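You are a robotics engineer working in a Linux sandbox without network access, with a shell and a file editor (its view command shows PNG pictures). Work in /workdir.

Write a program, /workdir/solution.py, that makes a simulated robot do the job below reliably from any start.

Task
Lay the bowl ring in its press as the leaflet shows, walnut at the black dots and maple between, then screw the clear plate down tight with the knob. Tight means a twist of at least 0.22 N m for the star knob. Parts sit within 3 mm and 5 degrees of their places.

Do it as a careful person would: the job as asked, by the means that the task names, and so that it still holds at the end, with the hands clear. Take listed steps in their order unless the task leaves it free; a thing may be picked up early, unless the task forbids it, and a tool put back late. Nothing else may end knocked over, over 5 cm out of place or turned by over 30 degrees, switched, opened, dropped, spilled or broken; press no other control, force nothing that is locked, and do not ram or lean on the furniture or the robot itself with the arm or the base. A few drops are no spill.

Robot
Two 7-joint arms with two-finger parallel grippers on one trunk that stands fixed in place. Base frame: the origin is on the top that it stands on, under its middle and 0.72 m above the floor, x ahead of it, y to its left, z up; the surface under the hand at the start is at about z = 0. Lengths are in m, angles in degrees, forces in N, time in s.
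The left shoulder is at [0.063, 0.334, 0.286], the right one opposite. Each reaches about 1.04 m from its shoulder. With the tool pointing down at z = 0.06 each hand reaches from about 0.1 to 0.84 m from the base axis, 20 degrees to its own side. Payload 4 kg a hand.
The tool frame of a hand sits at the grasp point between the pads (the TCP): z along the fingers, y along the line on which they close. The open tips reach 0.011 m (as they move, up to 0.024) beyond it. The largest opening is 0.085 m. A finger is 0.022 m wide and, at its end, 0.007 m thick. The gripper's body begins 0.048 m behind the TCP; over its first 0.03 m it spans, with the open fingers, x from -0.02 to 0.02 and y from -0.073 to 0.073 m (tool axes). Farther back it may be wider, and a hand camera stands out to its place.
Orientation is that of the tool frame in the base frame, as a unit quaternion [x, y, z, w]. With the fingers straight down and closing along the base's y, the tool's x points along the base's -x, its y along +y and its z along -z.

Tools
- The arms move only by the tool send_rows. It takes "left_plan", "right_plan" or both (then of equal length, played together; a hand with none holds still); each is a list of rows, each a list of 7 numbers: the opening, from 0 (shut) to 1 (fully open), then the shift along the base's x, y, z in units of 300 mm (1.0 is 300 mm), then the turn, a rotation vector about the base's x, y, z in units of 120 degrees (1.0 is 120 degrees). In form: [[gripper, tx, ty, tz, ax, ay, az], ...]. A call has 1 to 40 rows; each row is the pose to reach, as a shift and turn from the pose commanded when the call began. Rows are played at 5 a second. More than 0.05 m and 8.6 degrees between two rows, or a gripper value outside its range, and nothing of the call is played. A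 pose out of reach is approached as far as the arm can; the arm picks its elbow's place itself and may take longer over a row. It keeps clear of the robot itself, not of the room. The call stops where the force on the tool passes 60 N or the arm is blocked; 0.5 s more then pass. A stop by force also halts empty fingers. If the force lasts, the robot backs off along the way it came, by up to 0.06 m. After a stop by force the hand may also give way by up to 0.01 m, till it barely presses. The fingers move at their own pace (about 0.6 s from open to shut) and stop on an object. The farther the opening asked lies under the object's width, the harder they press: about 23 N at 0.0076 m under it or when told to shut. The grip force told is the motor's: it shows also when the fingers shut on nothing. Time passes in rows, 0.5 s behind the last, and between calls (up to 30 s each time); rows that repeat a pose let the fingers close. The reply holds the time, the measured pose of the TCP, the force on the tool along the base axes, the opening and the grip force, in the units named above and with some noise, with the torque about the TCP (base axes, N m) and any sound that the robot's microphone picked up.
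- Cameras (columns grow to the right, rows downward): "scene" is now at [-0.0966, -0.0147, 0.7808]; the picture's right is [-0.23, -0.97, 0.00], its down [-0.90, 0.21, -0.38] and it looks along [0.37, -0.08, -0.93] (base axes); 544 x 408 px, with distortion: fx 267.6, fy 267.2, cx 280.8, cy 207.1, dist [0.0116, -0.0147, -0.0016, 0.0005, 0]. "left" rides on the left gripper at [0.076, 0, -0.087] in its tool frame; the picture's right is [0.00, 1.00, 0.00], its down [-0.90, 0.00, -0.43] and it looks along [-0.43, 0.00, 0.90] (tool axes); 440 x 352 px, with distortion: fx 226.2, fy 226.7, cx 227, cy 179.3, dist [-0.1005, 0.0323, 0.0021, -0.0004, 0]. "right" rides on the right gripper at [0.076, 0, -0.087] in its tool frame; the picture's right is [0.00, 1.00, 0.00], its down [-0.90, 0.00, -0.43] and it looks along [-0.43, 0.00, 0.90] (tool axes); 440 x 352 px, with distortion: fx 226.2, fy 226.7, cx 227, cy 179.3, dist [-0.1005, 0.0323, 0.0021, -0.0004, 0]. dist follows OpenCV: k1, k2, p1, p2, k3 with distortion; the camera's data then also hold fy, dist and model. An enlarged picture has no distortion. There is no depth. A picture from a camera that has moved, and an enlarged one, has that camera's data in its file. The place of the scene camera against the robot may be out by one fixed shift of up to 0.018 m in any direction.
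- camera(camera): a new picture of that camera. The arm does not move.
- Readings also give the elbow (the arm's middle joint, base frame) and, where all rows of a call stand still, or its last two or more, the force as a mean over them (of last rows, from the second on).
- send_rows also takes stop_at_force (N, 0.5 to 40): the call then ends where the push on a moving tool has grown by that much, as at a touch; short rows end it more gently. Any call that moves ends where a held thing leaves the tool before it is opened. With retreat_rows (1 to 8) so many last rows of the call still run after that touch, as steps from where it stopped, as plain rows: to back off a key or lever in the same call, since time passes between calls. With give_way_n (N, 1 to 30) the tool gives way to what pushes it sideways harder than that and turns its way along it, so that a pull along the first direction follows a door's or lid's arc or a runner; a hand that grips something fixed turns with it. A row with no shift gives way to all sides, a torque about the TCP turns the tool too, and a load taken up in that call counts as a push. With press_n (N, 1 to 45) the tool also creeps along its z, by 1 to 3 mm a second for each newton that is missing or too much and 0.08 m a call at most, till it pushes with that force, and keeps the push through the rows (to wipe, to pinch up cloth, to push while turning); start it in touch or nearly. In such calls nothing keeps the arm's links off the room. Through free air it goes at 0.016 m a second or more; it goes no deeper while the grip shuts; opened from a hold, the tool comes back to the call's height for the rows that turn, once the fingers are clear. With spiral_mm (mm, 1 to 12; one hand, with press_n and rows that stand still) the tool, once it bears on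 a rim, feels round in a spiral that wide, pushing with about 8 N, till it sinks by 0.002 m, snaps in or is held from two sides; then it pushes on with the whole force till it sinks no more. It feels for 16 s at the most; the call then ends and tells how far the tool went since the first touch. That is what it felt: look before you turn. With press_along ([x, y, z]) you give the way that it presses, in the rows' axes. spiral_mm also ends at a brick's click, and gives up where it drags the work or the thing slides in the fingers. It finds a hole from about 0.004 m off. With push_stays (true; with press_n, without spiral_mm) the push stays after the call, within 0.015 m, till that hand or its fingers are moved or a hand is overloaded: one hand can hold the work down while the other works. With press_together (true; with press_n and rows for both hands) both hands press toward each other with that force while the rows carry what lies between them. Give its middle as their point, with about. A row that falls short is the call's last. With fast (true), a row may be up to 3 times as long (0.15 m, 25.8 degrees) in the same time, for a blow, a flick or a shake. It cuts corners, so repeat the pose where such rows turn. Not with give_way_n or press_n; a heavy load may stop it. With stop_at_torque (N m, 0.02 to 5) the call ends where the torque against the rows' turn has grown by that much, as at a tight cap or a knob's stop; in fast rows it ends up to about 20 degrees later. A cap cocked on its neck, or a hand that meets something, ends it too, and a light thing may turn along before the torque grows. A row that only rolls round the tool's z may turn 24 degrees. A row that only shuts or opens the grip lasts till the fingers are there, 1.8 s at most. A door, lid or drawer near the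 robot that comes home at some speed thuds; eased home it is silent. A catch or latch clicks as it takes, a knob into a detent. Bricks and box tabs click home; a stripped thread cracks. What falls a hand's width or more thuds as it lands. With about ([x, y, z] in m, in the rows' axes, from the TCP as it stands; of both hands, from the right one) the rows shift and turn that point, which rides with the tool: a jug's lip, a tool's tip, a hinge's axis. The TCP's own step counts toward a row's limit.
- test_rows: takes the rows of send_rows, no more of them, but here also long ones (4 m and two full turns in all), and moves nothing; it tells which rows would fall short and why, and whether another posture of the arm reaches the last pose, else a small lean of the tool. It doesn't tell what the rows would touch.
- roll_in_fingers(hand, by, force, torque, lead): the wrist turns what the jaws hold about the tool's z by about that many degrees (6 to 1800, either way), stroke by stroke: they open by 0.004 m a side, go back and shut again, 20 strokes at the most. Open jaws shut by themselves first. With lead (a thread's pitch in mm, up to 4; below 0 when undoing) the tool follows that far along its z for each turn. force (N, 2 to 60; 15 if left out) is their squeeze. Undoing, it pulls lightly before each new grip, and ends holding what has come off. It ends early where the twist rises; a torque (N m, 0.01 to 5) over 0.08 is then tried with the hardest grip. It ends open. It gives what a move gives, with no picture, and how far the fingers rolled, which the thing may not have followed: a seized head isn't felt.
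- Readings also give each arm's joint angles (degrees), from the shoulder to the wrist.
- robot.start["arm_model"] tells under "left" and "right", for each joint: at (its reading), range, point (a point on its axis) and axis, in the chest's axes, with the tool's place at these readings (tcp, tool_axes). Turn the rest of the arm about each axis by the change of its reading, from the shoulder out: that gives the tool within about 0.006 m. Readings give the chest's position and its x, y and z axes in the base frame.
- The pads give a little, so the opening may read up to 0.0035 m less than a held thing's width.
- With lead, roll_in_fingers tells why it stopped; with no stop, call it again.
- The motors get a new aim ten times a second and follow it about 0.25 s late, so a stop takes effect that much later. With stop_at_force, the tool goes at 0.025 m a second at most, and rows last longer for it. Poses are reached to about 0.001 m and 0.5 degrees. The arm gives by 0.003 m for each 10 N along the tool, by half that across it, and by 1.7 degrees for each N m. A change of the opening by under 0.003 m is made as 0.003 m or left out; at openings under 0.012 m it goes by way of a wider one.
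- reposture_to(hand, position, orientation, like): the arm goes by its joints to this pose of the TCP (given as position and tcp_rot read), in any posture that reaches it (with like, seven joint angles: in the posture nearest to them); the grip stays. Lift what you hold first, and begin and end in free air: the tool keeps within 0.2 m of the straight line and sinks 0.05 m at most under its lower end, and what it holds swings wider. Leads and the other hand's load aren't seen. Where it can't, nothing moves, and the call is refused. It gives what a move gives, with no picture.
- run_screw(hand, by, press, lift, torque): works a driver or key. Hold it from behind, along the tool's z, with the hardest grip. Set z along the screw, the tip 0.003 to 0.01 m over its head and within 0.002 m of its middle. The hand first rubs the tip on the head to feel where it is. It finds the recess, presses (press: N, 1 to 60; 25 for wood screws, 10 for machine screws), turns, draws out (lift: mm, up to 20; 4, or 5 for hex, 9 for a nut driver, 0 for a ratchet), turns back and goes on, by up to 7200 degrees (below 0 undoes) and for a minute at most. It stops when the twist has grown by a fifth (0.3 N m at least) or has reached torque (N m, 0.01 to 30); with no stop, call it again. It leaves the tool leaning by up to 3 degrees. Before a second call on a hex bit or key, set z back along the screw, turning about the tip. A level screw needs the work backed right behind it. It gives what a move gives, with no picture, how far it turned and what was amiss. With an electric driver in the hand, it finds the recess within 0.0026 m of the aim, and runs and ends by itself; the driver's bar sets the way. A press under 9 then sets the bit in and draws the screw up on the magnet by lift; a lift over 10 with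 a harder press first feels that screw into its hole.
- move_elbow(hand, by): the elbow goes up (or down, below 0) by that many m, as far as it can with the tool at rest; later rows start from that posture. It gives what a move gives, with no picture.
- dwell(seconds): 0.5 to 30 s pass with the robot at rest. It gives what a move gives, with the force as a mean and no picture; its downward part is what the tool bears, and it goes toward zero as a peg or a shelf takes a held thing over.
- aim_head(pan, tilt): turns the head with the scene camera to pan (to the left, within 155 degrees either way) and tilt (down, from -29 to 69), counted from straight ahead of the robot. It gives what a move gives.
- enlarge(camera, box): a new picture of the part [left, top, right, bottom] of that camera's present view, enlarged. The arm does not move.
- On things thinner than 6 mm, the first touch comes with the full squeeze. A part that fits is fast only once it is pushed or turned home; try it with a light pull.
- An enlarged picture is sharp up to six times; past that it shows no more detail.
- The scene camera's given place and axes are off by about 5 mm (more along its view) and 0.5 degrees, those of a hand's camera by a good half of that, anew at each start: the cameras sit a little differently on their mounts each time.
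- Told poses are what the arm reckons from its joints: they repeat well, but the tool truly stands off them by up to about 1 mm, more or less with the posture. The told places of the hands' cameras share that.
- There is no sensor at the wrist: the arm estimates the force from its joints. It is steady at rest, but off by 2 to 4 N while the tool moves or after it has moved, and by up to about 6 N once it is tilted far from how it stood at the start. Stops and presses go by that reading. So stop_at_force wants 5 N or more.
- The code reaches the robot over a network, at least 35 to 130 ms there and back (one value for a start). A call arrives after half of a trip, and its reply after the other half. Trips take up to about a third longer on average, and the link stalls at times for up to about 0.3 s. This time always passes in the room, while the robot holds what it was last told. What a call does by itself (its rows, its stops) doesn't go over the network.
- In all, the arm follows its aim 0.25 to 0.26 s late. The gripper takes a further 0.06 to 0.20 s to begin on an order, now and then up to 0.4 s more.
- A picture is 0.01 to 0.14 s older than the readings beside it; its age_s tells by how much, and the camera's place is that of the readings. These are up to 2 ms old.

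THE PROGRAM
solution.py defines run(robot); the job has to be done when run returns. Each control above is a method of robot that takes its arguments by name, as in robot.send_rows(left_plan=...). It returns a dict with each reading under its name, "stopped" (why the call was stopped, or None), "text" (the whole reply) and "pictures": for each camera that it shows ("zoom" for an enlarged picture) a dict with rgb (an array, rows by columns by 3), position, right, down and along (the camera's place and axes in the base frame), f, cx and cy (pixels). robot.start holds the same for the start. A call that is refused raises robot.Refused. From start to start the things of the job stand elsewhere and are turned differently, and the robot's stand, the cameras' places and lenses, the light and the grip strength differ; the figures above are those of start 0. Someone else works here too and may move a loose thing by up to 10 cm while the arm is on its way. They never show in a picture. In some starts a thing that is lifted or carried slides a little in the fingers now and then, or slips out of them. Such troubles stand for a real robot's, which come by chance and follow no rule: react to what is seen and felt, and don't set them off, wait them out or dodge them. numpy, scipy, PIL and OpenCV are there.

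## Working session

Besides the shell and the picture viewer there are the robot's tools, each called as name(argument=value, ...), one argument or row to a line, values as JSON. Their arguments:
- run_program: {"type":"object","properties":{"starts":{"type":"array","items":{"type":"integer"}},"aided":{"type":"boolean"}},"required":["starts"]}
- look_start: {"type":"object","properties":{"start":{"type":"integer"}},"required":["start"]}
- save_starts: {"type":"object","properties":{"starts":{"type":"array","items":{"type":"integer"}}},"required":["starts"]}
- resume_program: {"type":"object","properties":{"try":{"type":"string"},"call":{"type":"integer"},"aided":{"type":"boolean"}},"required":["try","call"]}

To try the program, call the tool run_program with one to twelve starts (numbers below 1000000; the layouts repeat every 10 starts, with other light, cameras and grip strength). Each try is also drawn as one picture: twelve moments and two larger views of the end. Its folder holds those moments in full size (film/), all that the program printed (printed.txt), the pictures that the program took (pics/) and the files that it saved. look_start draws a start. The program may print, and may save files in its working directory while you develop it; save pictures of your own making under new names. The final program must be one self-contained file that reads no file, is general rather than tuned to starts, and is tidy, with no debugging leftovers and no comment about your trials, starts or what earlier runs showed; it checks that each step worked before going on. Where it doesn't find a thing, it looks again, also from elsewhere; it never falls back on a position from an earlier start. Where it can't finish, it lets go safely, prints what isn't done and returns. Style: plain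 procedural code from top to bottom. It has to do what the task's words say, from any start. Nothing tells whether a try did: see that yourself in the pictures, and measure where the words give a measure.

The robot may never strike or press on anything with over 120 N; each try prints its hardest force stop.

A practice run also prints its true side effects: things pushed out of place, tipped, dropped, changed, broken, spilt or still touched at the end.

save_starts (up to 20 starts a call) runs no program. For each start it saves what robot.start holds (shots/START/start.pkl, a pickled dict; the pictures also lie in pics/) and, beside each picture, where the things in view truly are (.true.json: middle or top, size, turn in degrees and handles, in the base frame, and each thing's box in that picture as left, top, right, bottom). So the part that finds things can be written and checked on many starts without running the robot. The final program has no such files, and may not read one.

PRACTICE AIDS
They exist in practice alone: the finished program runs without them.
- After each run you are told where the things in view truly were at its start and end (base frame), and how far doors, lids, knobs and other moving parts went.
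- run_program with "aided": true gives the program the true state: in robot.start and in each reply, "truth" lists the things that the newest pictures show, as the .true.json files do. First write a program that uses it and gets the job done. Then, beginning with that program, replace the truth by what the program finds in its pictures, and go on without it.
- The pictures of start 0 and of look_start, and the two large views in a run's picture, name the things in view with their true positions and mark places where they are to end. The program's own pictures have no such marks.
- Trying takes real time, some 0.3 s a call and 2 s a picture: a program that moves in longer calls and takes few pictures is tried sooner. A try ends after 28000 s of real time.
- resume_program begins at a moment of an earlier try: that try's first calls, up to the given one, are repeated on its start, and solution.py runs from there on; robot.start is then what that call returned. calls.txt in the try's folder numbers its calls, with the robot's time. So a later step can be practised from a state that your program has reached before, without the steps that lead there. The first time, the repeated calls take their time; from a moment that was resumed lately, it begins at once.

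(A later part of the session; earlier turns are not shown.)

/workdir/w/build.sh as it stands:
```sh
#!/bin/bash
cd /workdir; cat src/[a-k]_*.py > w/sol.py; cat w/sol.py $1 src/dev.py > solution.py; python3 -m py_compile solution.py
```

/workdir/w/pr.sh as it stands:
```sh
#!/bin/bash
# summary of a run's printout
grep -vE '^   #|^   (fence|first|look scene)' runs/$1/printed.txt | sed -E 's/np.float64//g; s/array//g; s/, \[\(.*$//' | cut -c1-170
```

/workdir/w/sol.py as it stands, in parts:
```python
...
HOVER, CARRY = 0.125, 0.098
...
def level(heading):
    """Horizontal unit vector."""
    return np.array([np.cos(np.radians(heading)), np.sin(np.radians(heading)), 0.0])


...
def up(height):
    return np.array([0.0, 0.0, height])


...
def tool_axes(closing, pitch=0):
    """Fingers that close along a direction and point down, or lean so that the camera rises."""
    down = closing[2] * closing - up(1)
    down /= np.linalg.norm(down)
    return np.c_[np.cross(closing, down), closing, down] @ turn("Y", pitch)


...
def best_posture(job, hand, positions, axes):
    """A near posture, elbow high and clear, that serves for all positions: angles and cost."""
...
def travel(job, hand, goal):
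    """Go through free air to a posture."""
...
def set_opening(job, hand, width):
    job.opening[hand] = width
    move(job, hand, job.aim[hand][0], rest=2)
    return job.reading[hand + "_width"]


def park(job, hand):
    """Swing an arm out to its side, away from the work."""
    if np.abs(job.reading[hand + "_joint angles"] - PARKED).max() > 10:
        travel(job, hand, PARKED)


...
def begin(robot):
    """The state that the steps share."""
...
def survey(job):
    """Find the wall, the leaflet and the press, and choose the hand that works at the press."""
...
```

```bash
cd /workdir; cat > src/x9.py <<'EOF'

import re
def run(robot):
    job = begin(robot); survey(job); job.press = np.array([0.16, 0.2, 0]); job.press_heading = 0
    hand = job.main
    park(job, 'left')
    col = np.array([0.06, 0.33, 0])
    for head in (135, 315, 90, 45, 225):
        axes = tool_axes(level(head))
        set_opening(job, hand, 0.085)
        travel(job, hand, best_posture(job, hand, job.press + np.array([0.02, -0.02, HOVER]), axes)[0])
        p0 = job.aim[hand][0]
        for op in (0.085, 0.04, 0.028):
            set_opening(job, hand, op)
            for pitch in ((0, 13, -13, 26, -26) if op == 0.04 and head in (135, 315) else (0,)):
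                out = []
                tw = axes[:, 1] * pitch / 120
                for z in (0.17, 0.125, 0.085, 0.052):
                    end = job.press + 0.1 * level(135) + up(z)
                    rows = [[op / 0.085, *(up(z - HOVER) / 0.3), *tw], [op / 0.085, *((end - p0) / 0.3), *tw]]
                    t = robot._r.test_rows(right_plan=rows)['text']
                    m = re.search(r'row (\d+): ([^;]*); short by ([\d.]+) m and ([\d.]+)', t)
                    out.append(m and (m[1], m[2][-12:], round(100 - 1000 * float(m[3])), m[4]))
                print(head, op, pitch, out)
EOF
w/build.sh src/x9.py
```

```text
(no output)
```

run_program(
  starts=[3],
  aided=true,
)

```text
start 3: the program ran to its end; ended at 81 s after 118 calls; force stops 0; side effects: none; picture: runs/027_start3/film.png
truly, at the start (base frame, m): walnut segment middle [0.283, 0.318, 0.011], turned -71.0 degrees; maple segment middle [0.277, 0.007, 0.011], turned -18.0 degrees; walnut segment middle [0.178, 0.036, 0.011], turned 130.0 degrees; walnut segment middle [0.173, 0.32, 0.011], turned 163.0 degrees; maple segment middle [0.294, 0.111, 0.011], turned 67.0 degrees; walnut segment middle [0.228, -0.112, 0.011], turned 66.0 degrees; maple segment middle [-0.033, 0.258, 0.011], turned -25.0 degrees; press plate middle [0.109, 0.56, 0.014], turned -72.0 degrees; star knob middle [-0.045, 0.123, 0.012], turned -134.0 degrees; long walnut strip middle [0.42, 0.7, 0.011], turned -22.0 degrees; bowl ring leaflet middle [0.467, 0.174, 0.133], turned -81.0 degrees
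truly, at the end (base frame, m): walnut segment middle [0.283, 0.318, 0.011], turned -71.0 degrees; maple segment middle [0.277, 0.007, 0.011], turned -18.0 degrees; walnut segment middle [0.178, 0.036, 0.011], turned 130.0 degrees; walnut segment middle [0.173, 0.32, 0.011], turned 163.0 degrees; maple segment middle [0.294, 0.111, 0.011], turned 67.0 degrees; walnut segment middle [0.228, -0.112, 0.011], turned 66.0 degrees; maple segment middle [-0.033, 0.258, 0.011], turned -25.0 degrees; press plate middle [0.109, 0.56, 0.014], turned -72.0 degrees; star knob middle [-0.045, 0.123, 0.012], turned -134.0 degrees; bowl ring leaflet middle [0.467, 0.174, 0.133], turned -81.0 degrees; long walnut strip middle [0.42, 0.7, 0.011], turned -22.0 degrees
arm', 45, '0.0'), ('2', 'he other arm', 44, '0.0'), ('2', "robot's body", 44, '0.0')]
   #15 send_ 50.7s r [0.1796, 0.1799, 0.1251] [1.1, 1.5, -1.1] 0.0401 0.0 [74, 39, -3, 85, 2, 55, 101]
90 0.04 0 [('2', 'he other arm', 48, '0.0'), ('2', 'he other arm', 45, '0.0'), ('2', 'he other arm', 44, '0.0'), ('2', "robot's body", 44, '0.0')]
   #16 send_ 52.7s r [0.1796, 0.1799, 0.1251] [1.1, 1.4, -1.1] 0.0281 0.1 [74, 39, -3, 85, 2, 55, 101]
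90 0.028 0 [('2', 'he other arm', 49, '0.0'), ('2', 'he other arm', 45, '0.0'), ('2', 'he other arm', 44, '0.0'), ('2', "robot's body", 44, '0.0')]
   #17 send_ 55.0s r [0.1797, 0.1799, 0.1251] [1.1, 1.4, -1.0] 0.0852 0.0 [74, 39, -3, 85, 2, 55, 101]
   #18 repos 58.0s r [0.1798, 0.1803, 0.1247] [-0.8, 1.7, -0.7] 0.0852 0.1 [76, 39, -1, 85, 0, 55, 57]
   #19 send_ 59.3s r [0.1799, 0.1802, 0.1247] [-0.8, 1.8, -0.6] 0.0852 0.0 [76, 39, -1, 85, 0, 55, 57]
45 0.085 0 [('2', 'he other arm', 6, '0.0'), ('2', 'he other arm', 9, '0.0'), ('2', "robot's body", 12, '0.0'), ('2', "robot's body", 12, '0.0')]
   #20 send_ 61.4s r [0.1799, 0.1803, 0.1246] [-0.6, 1.8, -0.6] 0.0396 0.1 [76, 39, -1, 85, 0, 55, 57]
45 0.04 0 [('2', 'he other arm', 6, '0.0'), ('2', 'he other arm', 9, '0.0'), ('2', "robot's body", 12, '0.0'), ('2', "robot's body", 12, '0.0')]
   #21 send_ 63.3s r [0.1799, 0.1802, 0.1246] [-0.6, 1.8, -0.7] 0.0276 0.1 [76, 39, -1, 85, 0, 55, 57]
45 0.028 0 [('2', 'he other arm', 6, '0.0'), ('2', 'he other arm', 9, '0.0'), ('2', "robot's body", 12, '0.0'), ('2', "robot's body", 12, '0.0')]
   #22 send_ 65.5s r [0.1799, 0.1803, 0.1246] [-0.6, 1.8, -0.6] 0.0852 0.1 [76, 39, -1, 85, 0, 55, 57]
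   #23 repos 75.4s r [0.1799, 0.1798, 0.1247] [0.5, 1.9, -0.8] 0.0852 0.0 [76, 39, 0, 85, 0, 55, -121]
   #24 send_ 76.6s r [0.18, 0.1799, 0.1248] [0.5, 1.9, -0.8] 0.0852 0.1 [76, 39, 0, 85, 0, 55, -121]
225 0.085 0 [('2', 'he other arm', 48, '0.0'), ('2', 'he other arm', 51, '0.0'), ('2', "robot's body", 55, '0.0'), ('2', "robot's body", 55, '0.0')]
   #25 send_ 78.7s r [0.1799, 0.18, 0.1248] [0.5, 1.8, -0.9] 0.0396 0.0 [76, 39, 0, 85, 0, 55, -121]
225 0.04 0 [('2', 'he other arm', 48, '0.0'), ('2', 'he other arm', 51, '0.0'), ('2', "robot's body", 55, '0.0'), ('2', "robot's body", 55, '0.0')]
   #26 send_ 80.6s r [0.18, 0.18, 0.1248] [0.5, 1.9, -0.7] 0.0276 0.0 [76, 39, 0, 85, 0, 55, -121]
225 0.028 0 [('2', 'he other arm', 48, '0.0'), ('2', 'he other arm', 51, '0.0'), ('2', "robot's body", 55, '0.0'), ('2', "robot's body", 55, '0.0')]
real 65
```

```bash
cd /workdir; grep -v '#' runs/027_start3/printed.txt | cut -c1-200
```

```text
135 0.085 0 [('2', 'he other arm', 33, '0.0'), ('2', "robot's body", 35, '0.0'), ('2', "robot's body", 35, '0.0'), ('2', "robot's body", 35, '0.0')]
135 0.04 0 [('2', 'he other arm', 39, '0.0'), ('2', "robot's body", 41, '0.0'), ('2', "robot's body", 41, '0.0'), ('2', "robot's body", 41, '0.0')]
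135 0.04 13 [('2', 'he other arm', 37, '0.0'), ('2', "robot's body", 40, '0.0'), ('2', "robot's body", 40, '0.0'), ('2', "robot's body", 40, '0.0')]
135 0.04 -13 [('2', 'he other arm', 47, '0.0'), ('2', "robot's body", 48, '0.0'), ('2', "robot's body", 49, '0.0'), ('2', "robot's body", 49, '0.0')]
135 0.04 26 [('2', 'he other arm', 36, '0.0'), ('2', "robot's body", 40, '0.0'), ('2', "robot's body", 40, '0.0'), ('2', "robot's body", 40, '0.0')]
135 0.04 -26 [('2', "robot's body", 60, '0.0'), ('2', "robot's body", 60, '0.0'), ('2', "robot's body", 61, '0.0'), ('2', "robot's body", 61, '0.0')]
135 0.028 0 [('2', 'he other arm', 40, '0.0'), ('2', "robot's body", 43, '0.0'), ('2', "robot's body", 43, '0.0'), ('2', "robot's body", 43, '0.0')]
315 0.085 0 [('2', 'he other arm', 33, '0.0'), ('2', "robot's body", 35, '0.0'), ('2', "robot's body", 35, '0.0'), ('2', "robot's body", 35, '0.0')]
315 0.04 0 [('2', 'he other arm', 39, '0.0'), ('2', "robot's body", 41, '0.0'), ('2', "robot's body", 41, '0.0'), ('2', "robot's body", 41, '0.0')]
315 0.04 13 [('2', 'he other arm', 47, '0.0'), ('2', 'he other arm', 48, '0.0'), ('2', "robot's body", 49, '0.0'), ('2', "robot's body", 49, '0.0')]
315 0.04 -13 [('2', 'he other arm', 36, '0.0'), ('2', "robot's body", 40, '0.0'), ('2', "robot's body", 40, '0.0'), ('2', "robot's body", 40, '0.0')]
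315 0.04 26 [('2', "robot's body", 60, '0.0'), ('2', 'he other arm', 60, '0.0'), ('2', "robot's body", 61, '0.0'), ('2', "robot's body", 49, '0.0')]
315 0.04 -26 [('2', 'he other arm', 37, '0.0'), ('2', "robot's body", 40, '0.0'), ('2', "robot's body", 40, '0.0'), ('2', "robot's body", 40, '0.0')]
315 0.028 0 [('2', 'he other arm', 40, '0.0'), ('2', "robot's body", 43, '0.0'), ('2', "robot's body", 43, '0.0'), ('2', "robot's body", 43, '0.0')]
90 0.085 0 [('2', 'he other arm', 45, '0.0'), ('2', 'he other arm', 45, '0.0'), ('2', 'he other arm', 44, '0.0'), ('2', "robot's body", 44, '0.0')]
90 0.04 0 [('2', 'he other arm', 48, '0.0'), ('2', 'he other arm', 45, '0.0'), ('2', 'he other arm', 44, '0.0'), ('2', "robot's body", 44, '0.0')]
90 0.028 0 [('2', 'he other arm', 49, '0.0'), ('2', 'he other arm', 45, '0.0'), ('2', 'he other arm', 44, '0.0'), ('2', "robot's body", 44, '0.0')]
45 0.085 0 [('2', 'he other arm', 6, '0.0'), ('2', 'he other arm', 9, '0.0'), ('2', "robot's body", 12, '0.0'), ('2', "robot's body", 12, '0.0')]
45 0.04 0 [('2', 'he other arm', 6, '0.0'), ('2', 'he other arm', 9, '0.0'), ('2', "robot's body", 12, '0.0'), ('2', "robot's body", 12, '0.0')]
45 0.028 0 [('2', 'he other arm', 6, '0.0'), ('2', 'he other arm', 9, '0.0'), ('2', "robot's body", 12, '0.0'), ('2', "robot's body", 12, '0.0')]
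225 0.085 0 [('2', 'he other arm', 48, '0.0'), ('2', 'he other arm', 51, '0.0'), ('2', "robot's body", 55, '0.0'), ('2', "robot's body", 55, '0.0')]
225 0.04 0 [('2', 'he other arm', 48, '0.0'), ('2', 'he other arm', 51, '0.0'), ('2', "robot's body", 55, '0.0'), ('2', "robot's body", 55, '0.0')]
225 0.028 0 [('2', 'he other arm', 48, '0.0'), ('2', 'he other arm', 51, '0.0'), ('2', "robot's body", 55, '0.0'), ('2', "robot's body", 55, '0.0')]
real 65
```

```bash
cd /workdir; sed -n 172,194p runs/025_start2/printed.txt | cut -c1-200; for r in 024_start0 024_start1 025_start2 025_start3 025_start6; do echo $r $(grep -E '^   (fence|first|depth)' runs/$r/printed.txt | awk '{printf "%s%s ", substr($1,1,2)=="fe"?"| ":"", $2*1000}'); done; w/pr.sh 025_start6 | grep -v 'look\|slot\|depth'; w/pr.sh 024_start1 | grep -v 'look\|slot\|depth'
```

```text
   #123 repos 241.1s r [0.3706, -0.317, 0.2631] [-0.4, -1.5, -1.5] 0.04 0.0 [-57, 12, -70, 109, 13, 66, 31]
   #124 repos 245.1s r [0.0596, -0.6924, 0.268] [1.2, -0.7, -3.6] 0.04 0.0 [-90, 10, 0, 103, 0, 67, 0]
   #125 send_ 246.5s l [0.0598, 0.6929, 0.268] [1.3, -0.9, 0.4] 0.0407 0.0 [-87, 9, 3, 103, 0, 66, 0]
   #126 repos 250.1s l [0.2582, 0.2932, 0.2471] [-0.9, -1.0, 0.3] 0.0407 0.1 [-24, -11, -27, 127, -6, 63, 35]
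   #127 repos 254.2s l [0.3499, -0.0401, 0.1245] [-0.5, 0.5, 1.6] 0.0407 0.0 [52, 33, 0, 97, -1, 49, 44]
   #128 enlarge 
   look left maple [ 0.349 -0.036] ('maple', array([ 0.3493, -0.0366,  0.011 ]), np.float64(85.1), array([0., 0., 1.]), np.float64(0.77), [('maple', 0.41)])
   #129 send_ 255.9s l [0.3495, -0.0369, 0.0593] [-0.5, 0.2, 1.0] 0.0407 0.1 [51, 39, 0, 101, 0, 39, 43]
   #130 send_ 257.6s l [0.3494, -0.036, 0.0337] [2.4, -0.6, 0.7] 0.0407 0.1 [51, 42, 0, 102, 0, 35, 43]
   #131 send_ 259.1s l [0.3492, -0.037, 0.0338] [1.8, -0.6, 1.2] 0.0281 27.9 [51, 42, 0, 102, 0, 35, 43]
   #132 send_ 260.9s l [0.3493, -0.0367, 0.1327] [0.7, -0.7, -0.5] 0.0281 27.3 [52, 32, 1, 97, 0, 50, 44]
   #133 repos 267.4s l [0.295, -0.1646, 0.1248] [2.3, -2.7, -2.3] 0.0281 27.9 [62, 42, -3, 79, 2, 58, 158]
   #134 send_ 268.6s l [0.2983, -0.1612, 0.085] [-0.5, 0.5, -0.7] 0.0281 28.1 [61, 45, -3, 82, 3, 53, 158]
   #135 send_ 270.7s l [0.2989, -0.1616, 0.059] [0.5, -1.2, 0.6] 0.0281 27.8 [61, 47, -4, 83, 4, 49, 157] stopped in row 2 (left hand): the force on the tool changed by as much as was asked; the comma
   fence 0.059
   #136 send_ 271.5s l [0.295, -0.1652, 0.0596] [0.2, -1.2, 1.0] 0.0281 28.1 [62, 47, -4, 82, 4, 50, 157]
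   #137 send_ 272.8s l [0.2952, -0.1652, 0.0552] [0.4, -1.4, 1.1] 0.0281 27.9 [61, 47, -4, 83, 4, 49, 157] stopped in row 1 (left hand): the force on the tool changed by as much as was asked; the comm
   first 0.0038
   #138 send_ 277.4s l [0.2959, -0.1658, 0.0551] [0.2, -0.6, 7.6] 0.0281 28.3 [61, 47, -4, 83, 4, 48, 156]
   depth 0.0039
   #139 send_ 281.9s l [0.296, -0.1658, 0.0551] [0.7, -0.3, 9.1] 0.0281 27.9 [61, 47, -5, 83, 5, 48, 156]
   depth 0.0039
Mishap: the maple did not go into its place.
024_start0 | 58.8 7 7.4 | 59.2 6.9 7 | 58.8 7.3 7.3 | 58.7 7.1 6.8 | 59.2 7.3 7.1 | 58.7 7.4 7.3 | 59.1 7.6 7.4 | 59.2 7.2 7.5
024_start1 | 59 3.2 7 | 58.8 3.5 7 | 58.6 7 7.2 | 58.9 7.1 7.1 | 59.1 3.5 6.9 | 58.3 3.3 6.6 | 58.4 3.7 6.7 | 59.1 7.2 7.2
025_start2 | 58.7 7 7.2 | 58.8 7 7.1 | 59.2 7.1 7.4 | 58.5 7 7 | 59 3.8 3.9 3.9 | 61.7 6.6 6.8 | 59 7 7 | 58.7 6.8 6.9 | 58.7 7.1 7.1
025_start3 | 59.5 2.1 7.2 | 59 7.2 7.2 | 58.6 3.6 7.1 | 58.8 6.9 6.9 | 58.7 2.8 2.7 7.2
025_start6 | 58.7 7.1 7.1 | 58.8 7.2 6.8 | 58.9 6.9 7.1 | 59.1 7.3 7 | 59.2 7.2 7.3 | 61.2 7 7.2 | 58.9 7.1 7.3 | 60.7 7 7.2
calibrated 4 [0.2611, 0.19934, 0.03997, -0.00128, 3e-05, 0.00201, -0.00215, 0.00183, 0.00107] 0.77
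grasp walnut right 0 [ 1.    0.04 -0.  ] 0.028 True 0.0 1.8
grasp walnut right 39 [0.99 0.13 0.  ] 0.05 False 0.0 11.4
   set aside at [0.11  0.16  0.011] [0. 0. 1.]
grasp walnut right 0 [ 1.   -0.04  0.  ] 0.028 True 0.0 1.9
grasp walnut left 0 [ 0.71 -0.71 -0.  ] 0.028 False 0.0 5.7
   set aside at [0.45  0.14  0.011] [0. 0. 1.]
grasp walnut right 0 [ 1.   -0.09 -0.  ] 0.028 True 0.0 0.8
grasp walnut right 26 [-0.08  1.    0.  ] 0.028 False 0.0 7.3
   set aside at [ 0.17  -0.02   0.011] [0. 0. 1.]
grasp walnut right 0 [0.59 0.81 0.  ] 0.028 True 0.0 1.4
grasp maple right 13 [ 0.58 -0.81  0.  ] 0.028 False 0.0 5.4
   set aside at [0.45  0.16  0.011] [0. 0. 1.]
grasp maple right 0 [ 0.98 -0.17 -0.  ] 0.028 True 0.0 1.6
grasp maple right 0 [-0.99 -0.14 -0.  ] 0.028 True 0.0 1.0
grasp maple right 0 [ 1.    0.09 -0.  ] 0.028 True 0.0 0.7
grasp maple left 0 [-0.98 -0.2  -0.  ] 0.028 False 0.0 5.7
   set aside at [ 0.27  -0.1    0.011] [0. 0. 1.]
grasp maple right 0 [0.98 0.19 0.  ] 0.028 True 0.0 1.2
grasp plate left 0 [ 1.   -0.04 -0.  ] 0.036 False 0.0 5.1
   set aside at [0.39  0.    0.019] [0. 0. 1.]
grasp plate right 0 [-0.98  0.22  0.  ] 0.036 True 0.0 0.5
   plate at 0.0004
   gap plate [-0.0004  0.     -0.0004] 10.1 0.63
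grasp knob right 0 [-0.96 -0.29 -0.  ] 0.043 True 0.0 0.1
   knob at 0.0008
   gap knob [-0.0003  0.0006  0.0036] 19.6 0.69
   gap knob [-0.0003  0.0005 -0.0022] 31.1 0.71
   twist 0.64
   gap knob [ 0.0002  0.0006 -0.0026] 15.5 0.69
The ring is laid and the plate is screwed down tight.
real 850
calibrated 4 [0.31028, 0.1508, 0.01475, 0.0017, -0.00136, 0.00338, -0.00161, 0.00096, 5e-05] 0.96
grasp walnut right 0 [ 0.92 -0.4  -0.  ] 0.028 True 0.0 1.9
grasp walnut right 0 [-0.95  0.3  -0.  ] 0.028 True 0.0 1.1
grasp walnut left 0 [-1.   -0.01  0.  ] 0.028 False 0.0 5.5
   set aside at [0.47  0.02  0.011] [0. 0. 1.]
grasp walnut right 0 [ 1.    0.01 -0.  ] 0.028 True 0.0 0.7
grasp walnut right 0 [-0.17 -0.98  0.  ] 0.028 True 0.0 0.7
grasp maple right 0 [ 0.01 -1.   -0.  ] 0.028 True 0.0 0.8
grasp maple left 0 [ 0.29 -0.96 -0.  ] 0.028 False 0.0 5.3
   set aside at [0.45  0.    0.011] [-0. -0.  1.]
grasp maple right 26 [ 0.94  0.34 -0.  ] 0.028 False 0.0 8.1
   set aside at [0.11  0.2   0.011] [0. 0. 1.]
grasp maple right 0 [ 0.38  0.93 -0.  ] 0.028 True 0.0 0.8
grasp maple right 0 [-0.52 -0.86  0.  ] 0.028 True 0.0 2.5
grasp maple left 0 [-1.   -0.07  0.  ] 0.028 False 0.0 5.5
   set aside at [ 0.35  -0.24   0.011] [0. 0. 1.]
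grasp maple right 0 [ 1.    0.08 -0.  ] 0.028 True 0.0 1.2
Mishap: the maple did not come along.
grasp maple right 0 [-1.    0.01  0.  ] 0.028 True 0.0 1.3
stray maple [0.254 0.206 0.043] [-0.94  0.35 -0.  ] 0.8
grasp plate left 13 [-0.92 -0.38 -0.  ] 0.036 False 2.0 8.8
   set aside at [ 0.21  -0.04   0.019] [0. 0. 1.]
grasp plate right 0 [-0.85 -0.52 -0.  ] 0.036 True 0.0 0.5
   plate at 0.0001
   gap plate [0.0002 0.     0.0001] 7.0 0.62
grasp knob left 0 [ 0.17 -0.99 -0.  ] 0.043 False 0.0 5.6
   set aside at [ 0.31  -0.16   0.016] [0. 0. 1.]
grasp knob right 0 [-0.33 -0.94 -0.  ] 0.043 True 0.0 0.4
   knob at 0.0019
   gap knob [-0.      0.0002  0.0046] 45.0 0.71
   gap knob [-0.      0.0002 -0.0012] 47.0 0.71
   twist 0.89
   gap knob [-0.0001 -0.0001 -0.0019] 10.9 0.68
The ring is laid and the plate is screwed down tight.
real 887
```

```bash
cd /workdir && ls -la src w && wc -l src/*.py && cat src/a_head.py src/b_arm.py
```

```text
src:
total 136
drwxr-xr-x 2 agent agent  4096 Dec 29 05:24 .
drwxr-xr-x 9 agent agent  4096 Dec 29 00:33 ..
-rw-r--r-- 1 agent agent  3672 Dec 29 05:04 a_head.py
-rw-r--r-- 1 agent agent  7801 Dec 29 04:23 b_arm.py
-rw-r--r-- 1 agent agent  3367 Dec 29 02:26 c_move.py
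-rw-r--r-- 1 agent agent  9216 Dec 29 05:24 d_see.py
-rw-r--r-- 1 agent agent  2275 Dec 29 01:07 dev.py
-rw-r--r-- 1 agent agent 13076 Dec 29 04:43 e_parts.py
-rw-r--r-- 1 agent agent  7708 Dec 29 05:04 f_scan.py
-rw-r--r-- 1 agent agent  6802 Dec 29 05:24 f_survey.py
-rw-r--r-- 1 agent agent 10960 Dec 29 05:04 g_fetch.py
-rw-r--r-- 1 agent agent  3238 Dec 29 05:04 h_lay.py
-rw-r--r-- 1 agent agent  4913 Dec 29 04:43 i_clamp.py
-rw-r--r-- 1 agent agent  2708 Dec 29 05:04 j_main.py
-rw-r--r-- 1 agent agent     0 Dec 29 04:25 x0.py
-rw-r--r-- 1 agent agent  1944 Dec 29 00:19 x1.py
-rw-r--r-- 1 agent agent  1432 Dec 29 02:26 x2.py
-rw-r--r-- 1 agent agent  1074 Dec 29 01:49 x3.py
-rw-r--r-- 1 agent agent   763 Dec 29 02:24 x4.py
-rw-r--r-- 1 agent agent  1072 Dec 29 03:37 x5.py
-rw-r--r-- 1 agent agent  1064 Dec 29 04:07 x6.py
-rw-r--r-- 1 agent agent   516 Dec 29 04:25 x7.py
-rw-r--r-- 1 agent agent   753 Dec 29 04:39 x8.py
-rw-r--r-- 1 agent agent  1230 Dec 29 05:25 x9.py

w:
total 20684
drwxr-xr-x 3 agent agent     4096 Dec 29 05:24 .
drwxr-xr-x 9 agent agent     4096 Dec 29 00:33 ..
-rw-r--r-- 1 agent agent   740591 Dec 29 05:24 a.png
-rw-r--r-- 1 agent agent      326 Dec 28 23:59 body.py
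-rwxr-xr-x 1 agent agent      132 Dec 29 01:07 build.sh
-rw-r--r-- 1 agent agent      135 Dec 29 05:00 ed.py
-rw-r--r-- 1 agent agent 14120850 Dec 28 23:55 geo.pkl
-rw-r--r-- 1 agent agent     2293 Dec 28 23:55 geo.py
-rw-r--r-- 1 agent agent     1743 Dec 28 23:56 geo2.py
-rw-r--r-- 1 agent agent     1228 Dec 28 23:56 geo3.py
-rw-r--r-- 1 agent agent     1080 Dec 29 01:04 ih.py
-rw-r--r-- 1 agent agent     1611 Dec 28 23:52 kin.py
-rw-r--r-- 1 agent agent     1238 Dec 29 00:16 lib.py
-rw-r--r-- 1 agent agent      625 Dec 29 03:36 lp.py
-rw-r--r-- 1 agent agent  2024257 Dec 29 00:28 m0.png
-rw-r--r-- 1 agent agent  1998944 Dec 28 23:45 m1.png
-rw-r--r-- 1 agent agent  2038847 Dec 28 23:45 m2.png
-rw-r--r-- 1 agent agent      519 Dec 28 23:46 mont.py
-rw-r--r-- 1 agent agent     1151 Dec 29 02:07 mvs.py
-rwxr-xr-x 1 agent agent      176 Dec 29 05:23 pr.sh
drwxr-xr-x 2 agent agent     4096 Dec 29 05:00 scans
-rw-r--r-- 1 agent agent      949 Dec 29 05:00 scans.py
-rw-r--r-- 1 agent agent    73461 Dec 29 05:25 sol.py
-rw-r--r-- 1 agent agent      821 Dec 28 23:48 t1.py
-rw-r--r-- 1 agent agent     1005 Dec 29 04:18 t10.py
-rw-r--r-- 1 agent agent     1375 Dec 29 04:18 t11.py
-rw-r--r-- 1 agent agent    23228 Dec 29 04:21 t12.pkl
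-rw-r--r-- 1 agent agent     2503 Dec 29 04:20 t12.py
-rw-r--r-- 1 agent agent      989 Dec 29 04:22 t13.py
-rw-r--r-- 1 agent agent     1291 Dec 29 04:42 t14.py
-rw-r--r-- 1 agent agent     1282 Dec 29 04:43 t15.py
-rw-r--r-- 1 agent agent      850 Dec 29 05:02 t16.py
-rw-r--r-- 1 agent agent      974 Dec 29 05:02 t17.py
-rw-r--r-- 1 agent agent      785 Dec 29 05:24 t18.py
-rw-r--r-- 1 agent agent     1088 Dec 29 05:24 t19.py
-rw-r--r-- 1 agent agent     2303 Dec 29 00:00 t2.py
-rw-r--r-- 1 agent agent     1064 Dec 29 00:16 t3.py
-rw-r--r-- 1 agent agent     1052 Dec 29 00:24 t4.py
-rw-r--r-- 1 agent agent     1442 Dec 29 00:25 t5.py
-rw-r--r-- 1 agent agent     2278 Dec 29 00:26 t6.py
-rw-r--r-- 1 agent agent     1012 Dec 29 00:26 t7.py
-rw-r--r-- 1 agent agent      679 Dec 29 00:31 t8.py
-rw-r--r-- 1 agent agent     1375 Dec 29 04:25 t9.py
  102 src/a_head.py
  160 src/b_arm.py
   80 src/c_move.py
  194 src/d_see.py
   44 src/dev.py
  258 src/e_parts.py
  142 src/f_scan.py
  146 src/f_survey.py
  221 src/g_fetch.py
   74 src/h_lay.py
  116 src/i_clamp.py
   80 src/j_main.py
    0 src/x0.py
   28 src/x1.py
   36 src/x2.py
   26 src/x3.py
   14 src/x4.py
   26 src/x5.py
   22 src/x6.py
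   15 src/x7.py
   16 src/x8.py
   24 src/x9.py
 1824 total
"""Lay the segmented bowl ring in its press and screw the clear plate down.

Lengths are in metres, angles in degrees, forces in newtons. A pose is a pair
of a position and a rotation matrix in the base frame.
"""
from collections import Counter
from itertools import combinations, product
from types import SimpleNamespace

import cv2
import numpy as np
from scipy.ndimage import gaussian_filter
from scipy.optimize import least_squares
from scipy.sparse.csgraph import dijkstra
from scipy.spatial.transform import Rotation

# The robot.
SIDE = {"left": 1, "right": -1}
OTHER = {"left": "right", "right": "left"}
SHOULDER = {hand: np.array([0.06, 0.33 * side, 0.2858]) for hand, side in SIDE.items()}
UPPER_ARM, FOREARM, WRIST_TO_TCP = 0.4208, 0.3144, 0.3095
JOINT_LOW = np.array([-165, -118, -165, 14, -165, -110, -165])
JOINT_HIGH = np.array([165, 118, 165, 141, 165, 110, 165])
PARKED = np.array([-90, 10, 0, 103, 0, 67, 0.0])
FULL_OPENING, SHUT = 0.085, 0.013
FINGER_TIP, FINGER_PLAY = 0.024, 0.0065
# Balls (x, y, z, radius) that cover the hand, in its tool frame, and the trunk.
HAND_BALLS = np.array(
    [[0, 0, z, 0.047] for z in (-0.26, -0.21, -0.16)]
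    + [[0, 0, -0.11, 0.043], [0.076, 0, -0.095, 0.028], [-0.05, 0, -0.11, 0.033]]
    + [[0.055, y, -0.165, 0.033] for y in (-0.022, 0.022)]
    + [[0, y, -0.06, 0.032] for y in (-0.034, 0.034)]
    + [[0, y, -0.015, 0.022] for y in (-0.022, 0.022)]
    + [[0, y, 0.012, 0.014] for y in (-0.02, 0.02)])
TRUNK_BALLS = np.array(
    [[0, 0, 0.015, 0.053], [0.045, 0, 0.065, 0.037], [-0.045, 0, 0.09, 0.04],
     [-0.09, 0, 0.11, 0.048], [-0.13, 0, 0.85, 0.13]]
    + [[0.042 - 0.26 * z, 0, z, 0.028] for z in np.arange(0.1, 0.76, 0.04)])

# The bench.
BENCH_HALF_WIDTH = 0.58
LEAFLET_HALF_WIDTH, LEAFLET_HEIGHT, LEAFLET_DEPTH, LEAFLET_LEAN = 0.21, 0.265, 0.195, 28.7
SHELF_DEPTH, SHELF_UNDERSIDE = 0.155, 0.55
# The least heights at which the tool travels and at which a held part is carried.
HOVER, CARRY = 0.125, 0.098
# Thresholds on the tints, against the blue top, of wood and brass and of red plastic.
WARM, RED = 0.44, 0.25

# The press.
BOARD_HALF, BOARD_TOP, FENCE_TOP, ROD_TOP = 0.095, 0.018, 0.025, 0.074
DOT_CIRCLE, DOT_RADIUS, SLOT_CIRCLE = 0.072, 0.0044, 0.04975
RING_TOP, PLATE_TOP, BOSS_TOP = 0.04, 0.05, 0.068
SCAN_HALF, SCAN_HEIGHT = 0.125, 0.1
STRAY_EVIDENCE = {"maple": 0, "plate": 0, "knob": 0}
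KNOB_WIDTH, THREAD_PITCH_MM = 0.043, 1.25
# In N m: the twist that counts as tight, and the one to screw the knob to.
TIGHT, TIGHTEN_TO = 0.22, 0.35
WOODS, LIGHT_KINDS = ("walnut", "maple"), ("maple", "plate")
CLUTTER_CELL, BENCH_CELL = 0.002, 0.005
MISHAPS_PER_STEP = 10
OFF = np.zeros(3)


class Trouble(Exception):
    """A step did not work."""


# ---------------------------------------------------------------- geometry

def turn(axes, angles):
    return Rotation.from_euler(axes, angles, degrees=True).as_matrix()


def level(heading):
    """Horizontal unit vector."""
    return np.array([np.cos(np.radians(heading)), np.sin(np.radians(heading)), 0.0])


def heading_of(vector):
    return np.degrees(np.arctan2(vector[1], vector[0]))


def wrap(angle, period=360):
    return (angle + period / 2) % period - period / 2


def up(height):
    return np.array([0.0, 0.0, height])


def apart(one, other):
    """Distance as seen from above."""
    return np.linalg.norm((one - other)[..., :2], axis=-1)


def tool_axes(closing, pitch=0):
    """Fingers that close along a direction and point down, or lean so that the camera rises."""
    down = closing[2] * closing - up(1)
    down /= np.linalg.norm(down)
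    return np.c_[np.cross(closing, down), closing, down] @ turn("Y", pitch)


# ---------------------------------------------------------------- arm planning

def arm_chain(hand, joints):
    """Elbow, wrist, TCP and tool axes for each row of joint angles."""
    q = np.atleast_2d(joints) * np.array([-1, 0, 1, 0, 1, 0, 1]) * SIDE[hand]
    q[:, 1::2] = np.atleast_2d(joints)[:, 1::2]
    q[:, 6] += 180
    axes = turn("ZY", q[:, :2])
    elbow = SHOULDER[hand] + UPPER_ARM * axes[:, :, 2]
    axes = axes @ turn("ZY", q[:, 2:4])
    wrist = elbow + FOREARM * axes[:, :, 2]
    axes = axes @ turn("ZYZ", q[:, 4:])
    return elbow, wrist, wrist + WRIST_TO_TCP * axes[:, :, 2], axes


def solve_arm(hand, position, axes, swivel):
    """Joint angles for a tool pose, the elbow swung aside by swivel; None out of reach."""
    reach = position - WRIST_TO_TCP * axes[:, 2] - SHOULDER[hand]
    length = np.linalg.norm(reach)
    if not 0.24 < length < UPPER_ARM + FOREARM:
        return None
    line = reach / length
    over = up(1) - line[2] * line
    over /= np.linalg.norm(over)
    out = level(swivel)[0] * over + level(swivel)[1] * np.cross(over, line)
    part = (UPPER_ARM ** 2 - FOREARM ** 2 + length ** 2) / (2 * length)
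    upper = part * line + np.sqrt(UPPER_ARM ** 2 - part ** 2) * out
    frame, q = np.eye(3), []
    for link, near in ((upper, heading_of(reach)), (reach - upper, 0), (axes[:, 2], 0)):
        link = frame.T @ link
        twist, bend = heading_of(link), heading_of([link[2], np.hypot(link[0], link[1])])
        if abs(wrap(twist - near)) > 90:
            twist, bend = wrap(twist + 180), -bend
        q += [twist, bend]
        frame = frame @ turn("ZY", [twist, bend])
    q = np.array(q + [heading_of(-frame.T @ axes[:, 0])])
    q[::2] *= SIDE[hand] * np.array([-1, 1, 1, 1])
    return q if np.all((q > JOINT_LOW) & (q < JOINT_HIGH)) else None


def column_balls(hand):
    return np.array([[*SHOULDER[hand][:2], z, 0.05 if z < 0.25 else 0.065]
                     for z in np.linspace(0.03, 0.286, 8)])


def arm_balls(hand, joints, tool_balls):
    """Centres and radii of balls that cover the moving links; the hand's come last."""
    elbow, wrist, tcp, axes = arm_chain(hand, joints)
    links = [SHOULDER[hand] + t * (elbow - SHOULDER[hand]) for t in np.linspace(0.2, 1, 7)]
    links += [elbow + t * (wrist - elbow) for t in np.linspace(0.2, 1, 5)]
    tool = tcp[:, None] + np.einsum("nij,kj->nki", axes, tool_balls[:, :3])
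    radii = [0.052] * 6 + [0.065] + [0.047] * 4 + [0.056] + list(tool_balls[:, 3])
    return np.concatenate([np.stack(links, 1), tool], 1), np.array(radii)


def ball_gap(centres, radii, balls):
    gaps = np.linalg.norm(centres[:, :, None] - balls[:, :3], axis=3) - balls[:, 3]
    return (gaps.min(2) - radii).min(1)


def clearance(job, hand, joints, other_joints=None):
    """Least distance of the arm from the room and the rest of the robot, for each posture."""
    tool_balls = np.vstack([HAND_BALLS, job.load])
    centres, radii = arm_balls(hand, joints, tool_balls)
    other = OTHER[hand]
    if other_joints is None:
        other_joints = job.reading[other + "_joint angles"]
    theirs, their_radii = arm_balls(other, other_joints, HAND_BALLS)
    robot = np.vstack([TRUNK_BALLS, column_balls(other), np.c_[theirs[0], their_radii]])
    rod = np.array([[*job.press[:2], ROD_TOP - 0.005, 0.005]])
    tool = np.arange(len(radii) - len(tool_balls), len(radii))
    body = tool[tool_balls[:, 2] < -0.05]
    gaps = [ball_gap(centres, radii, robot),
            ball_gap(centres[:, tool], radii[tool], column_balls(hand)),
            ball_gap(centres[:, body], radii[body] - 0.012, rod),
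            (centres[:, body, 2] - radii[body]).min(1)]
    z = centres[..., 2]
    to_wall = (job.wall.middle - centres) @ job.wall.normal
    room = np.minimum(to_wall, np.maximum(to_wall - SHELF_DEPTH, SHELF_UNDERSIDE - z))
    offset = centres - job.leaflet.middle
    behind = offset @ job.leaflet.normal
    aside = np.abs(offset @ np.cross(up(1), job.leaflet.normal))
    face = z * level(LEAFLET_LEAN)[1] - behind * level(LEAFLET_LEAN)[0]
    leaflet = np.max([face, z - LEAFLET_HEIGHT, aside - job.leaflet.half_width,
                      behind - LEAFLET_DEPTH], axis=0)
    gaps.append((np.minimum(room, leaflet) - radii).min(1))
    return np.min(gaps, axis=0)


def best_posture(job, hand, positions, axes):
    """A near posture, elbow high and clear, that serves for all positions: angles and cost."""
    best = (None, np.inf)
    for swivel in (0, -12, 12, -25, 25, -40, 40, -55, 55):
        cost = abs(swivel) / 25
        if cost >= best[1]:
            break
        joints = [solve_arm(hand, position, axes, swivel) for position in np.atleast_2d(positions)]
        if all(q is not None for q in joints) and np.ptp(joints, axis=0).max() < 45:
            gap = clearance(job, hand, np.array(joints), PARKED).min()
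            cost += 150 * max(0, 0.025 - gap)
            cost += np.abs(joints[0] - job.reading[hand + "_joint angles"]).max() / 300
            if gap > 0.004 and cost < best[1]:
                best = (joints[0], cost)
    return best


def leg_is_clear(job, hand, start, end, margin, floor):
    """Whether the straight way between two postures, joint by joint, is free."""
    steps = np.linspace(0, 1, 3 + int(np.abs(end - start).max() / 2.5))[:, None]
    joints = start + steps * (end - start)
    _, _, tcp, axes = arm_chain(hand, joints)
    load = tcp[:, 2:] + axes[:, 2] @ job.load[:, :3].T - job.load[:, 3]
    bow = np.linalg.norm(tcp - tcp[0] - steps * (tcp[-1] - tcp[0]), axis=1).max()
    lowest = max(floor, min(tcp[0, 2], tcp[-1, 2]) - 0.035)
    if bow > 0.13 or tcp[:, 2].min() < lowest or np.any(load < 0.04):
        return False
    gaps = clearance(job, hand, joints)
    away = np.minimum(steps, 1 - steps)[:, 0] * np.abs(end - start).max()
    return bool(np.all(gaps >= np.minimum(0.015, margin + away * 0.0005)))


def plan_route(job, hand, goal):
    """Postures that lead from the present one to the goal, found on a random road map."""
    nodes = [np.array(job.reading[hand + "_joint angles"], float), goal]
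    ends = arm_chain(hand, np.array(nodes))[2]
    margin = min(0.015, clearance(job, hand, np.array(nodes)).min() - 0.004)
    floor = min(HOVER + 0.012, ends[:, 2].min()) - 0.01
    checked = {}
    for count in (2, 30, 70, 140):
        while len(nodes) < count:
            share = job.random.choice([0, 1, job.random.random()])
            position = ends[0] + share * (ends[1] - ends[0]) + job.random.normal(0, 0.1, 3)
            position[2] = job.random.uniform(HOVER + 0.012, 0.3)
            axes = tool_axes(level(heading_of(position - SHOULDER[hand]) - 90))
            q = solve_arm(hand, position, axes, job.random.normal(0, 22))
            if q is not None:
                q[6] = nodes[0][6] + job.random.random() * (goal[6] - nodes[0][6])
                if clearance(job, hand, q)[0] > 0.02:
                    nodes.append(q)
        steps = np.abs(np.array(nodes)[:, None] - np.array(nodes))
        costs = steps.max(2) + 0.2 * steps.sum(2) + 15
        while True:
            for (i, j), clear in checked.items():
                if not clear:
                    costs[i, j] = costs[j, i] = 0
            before = dijkstra(costs, indices=1, return_predecessors=True)[1]
            if before[0] < 0:
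                break
            path = [0]
            while path[-1] != 1:
                path.append(int(before[path[-1]]))
            legs = list(zip(path, path[1:]))
            for i, j in legs:
                if (i, j) not in checked:
                    checked[i, j] = leg_is_clear(job, hand, nodes[i], nodes[j], margin, floor)
            if all(checked[leg] for leg in legs):
                return [nodes[i] for i in path[1:]]
    raise Trouble(f"the {hand} arm has no clear way")
```

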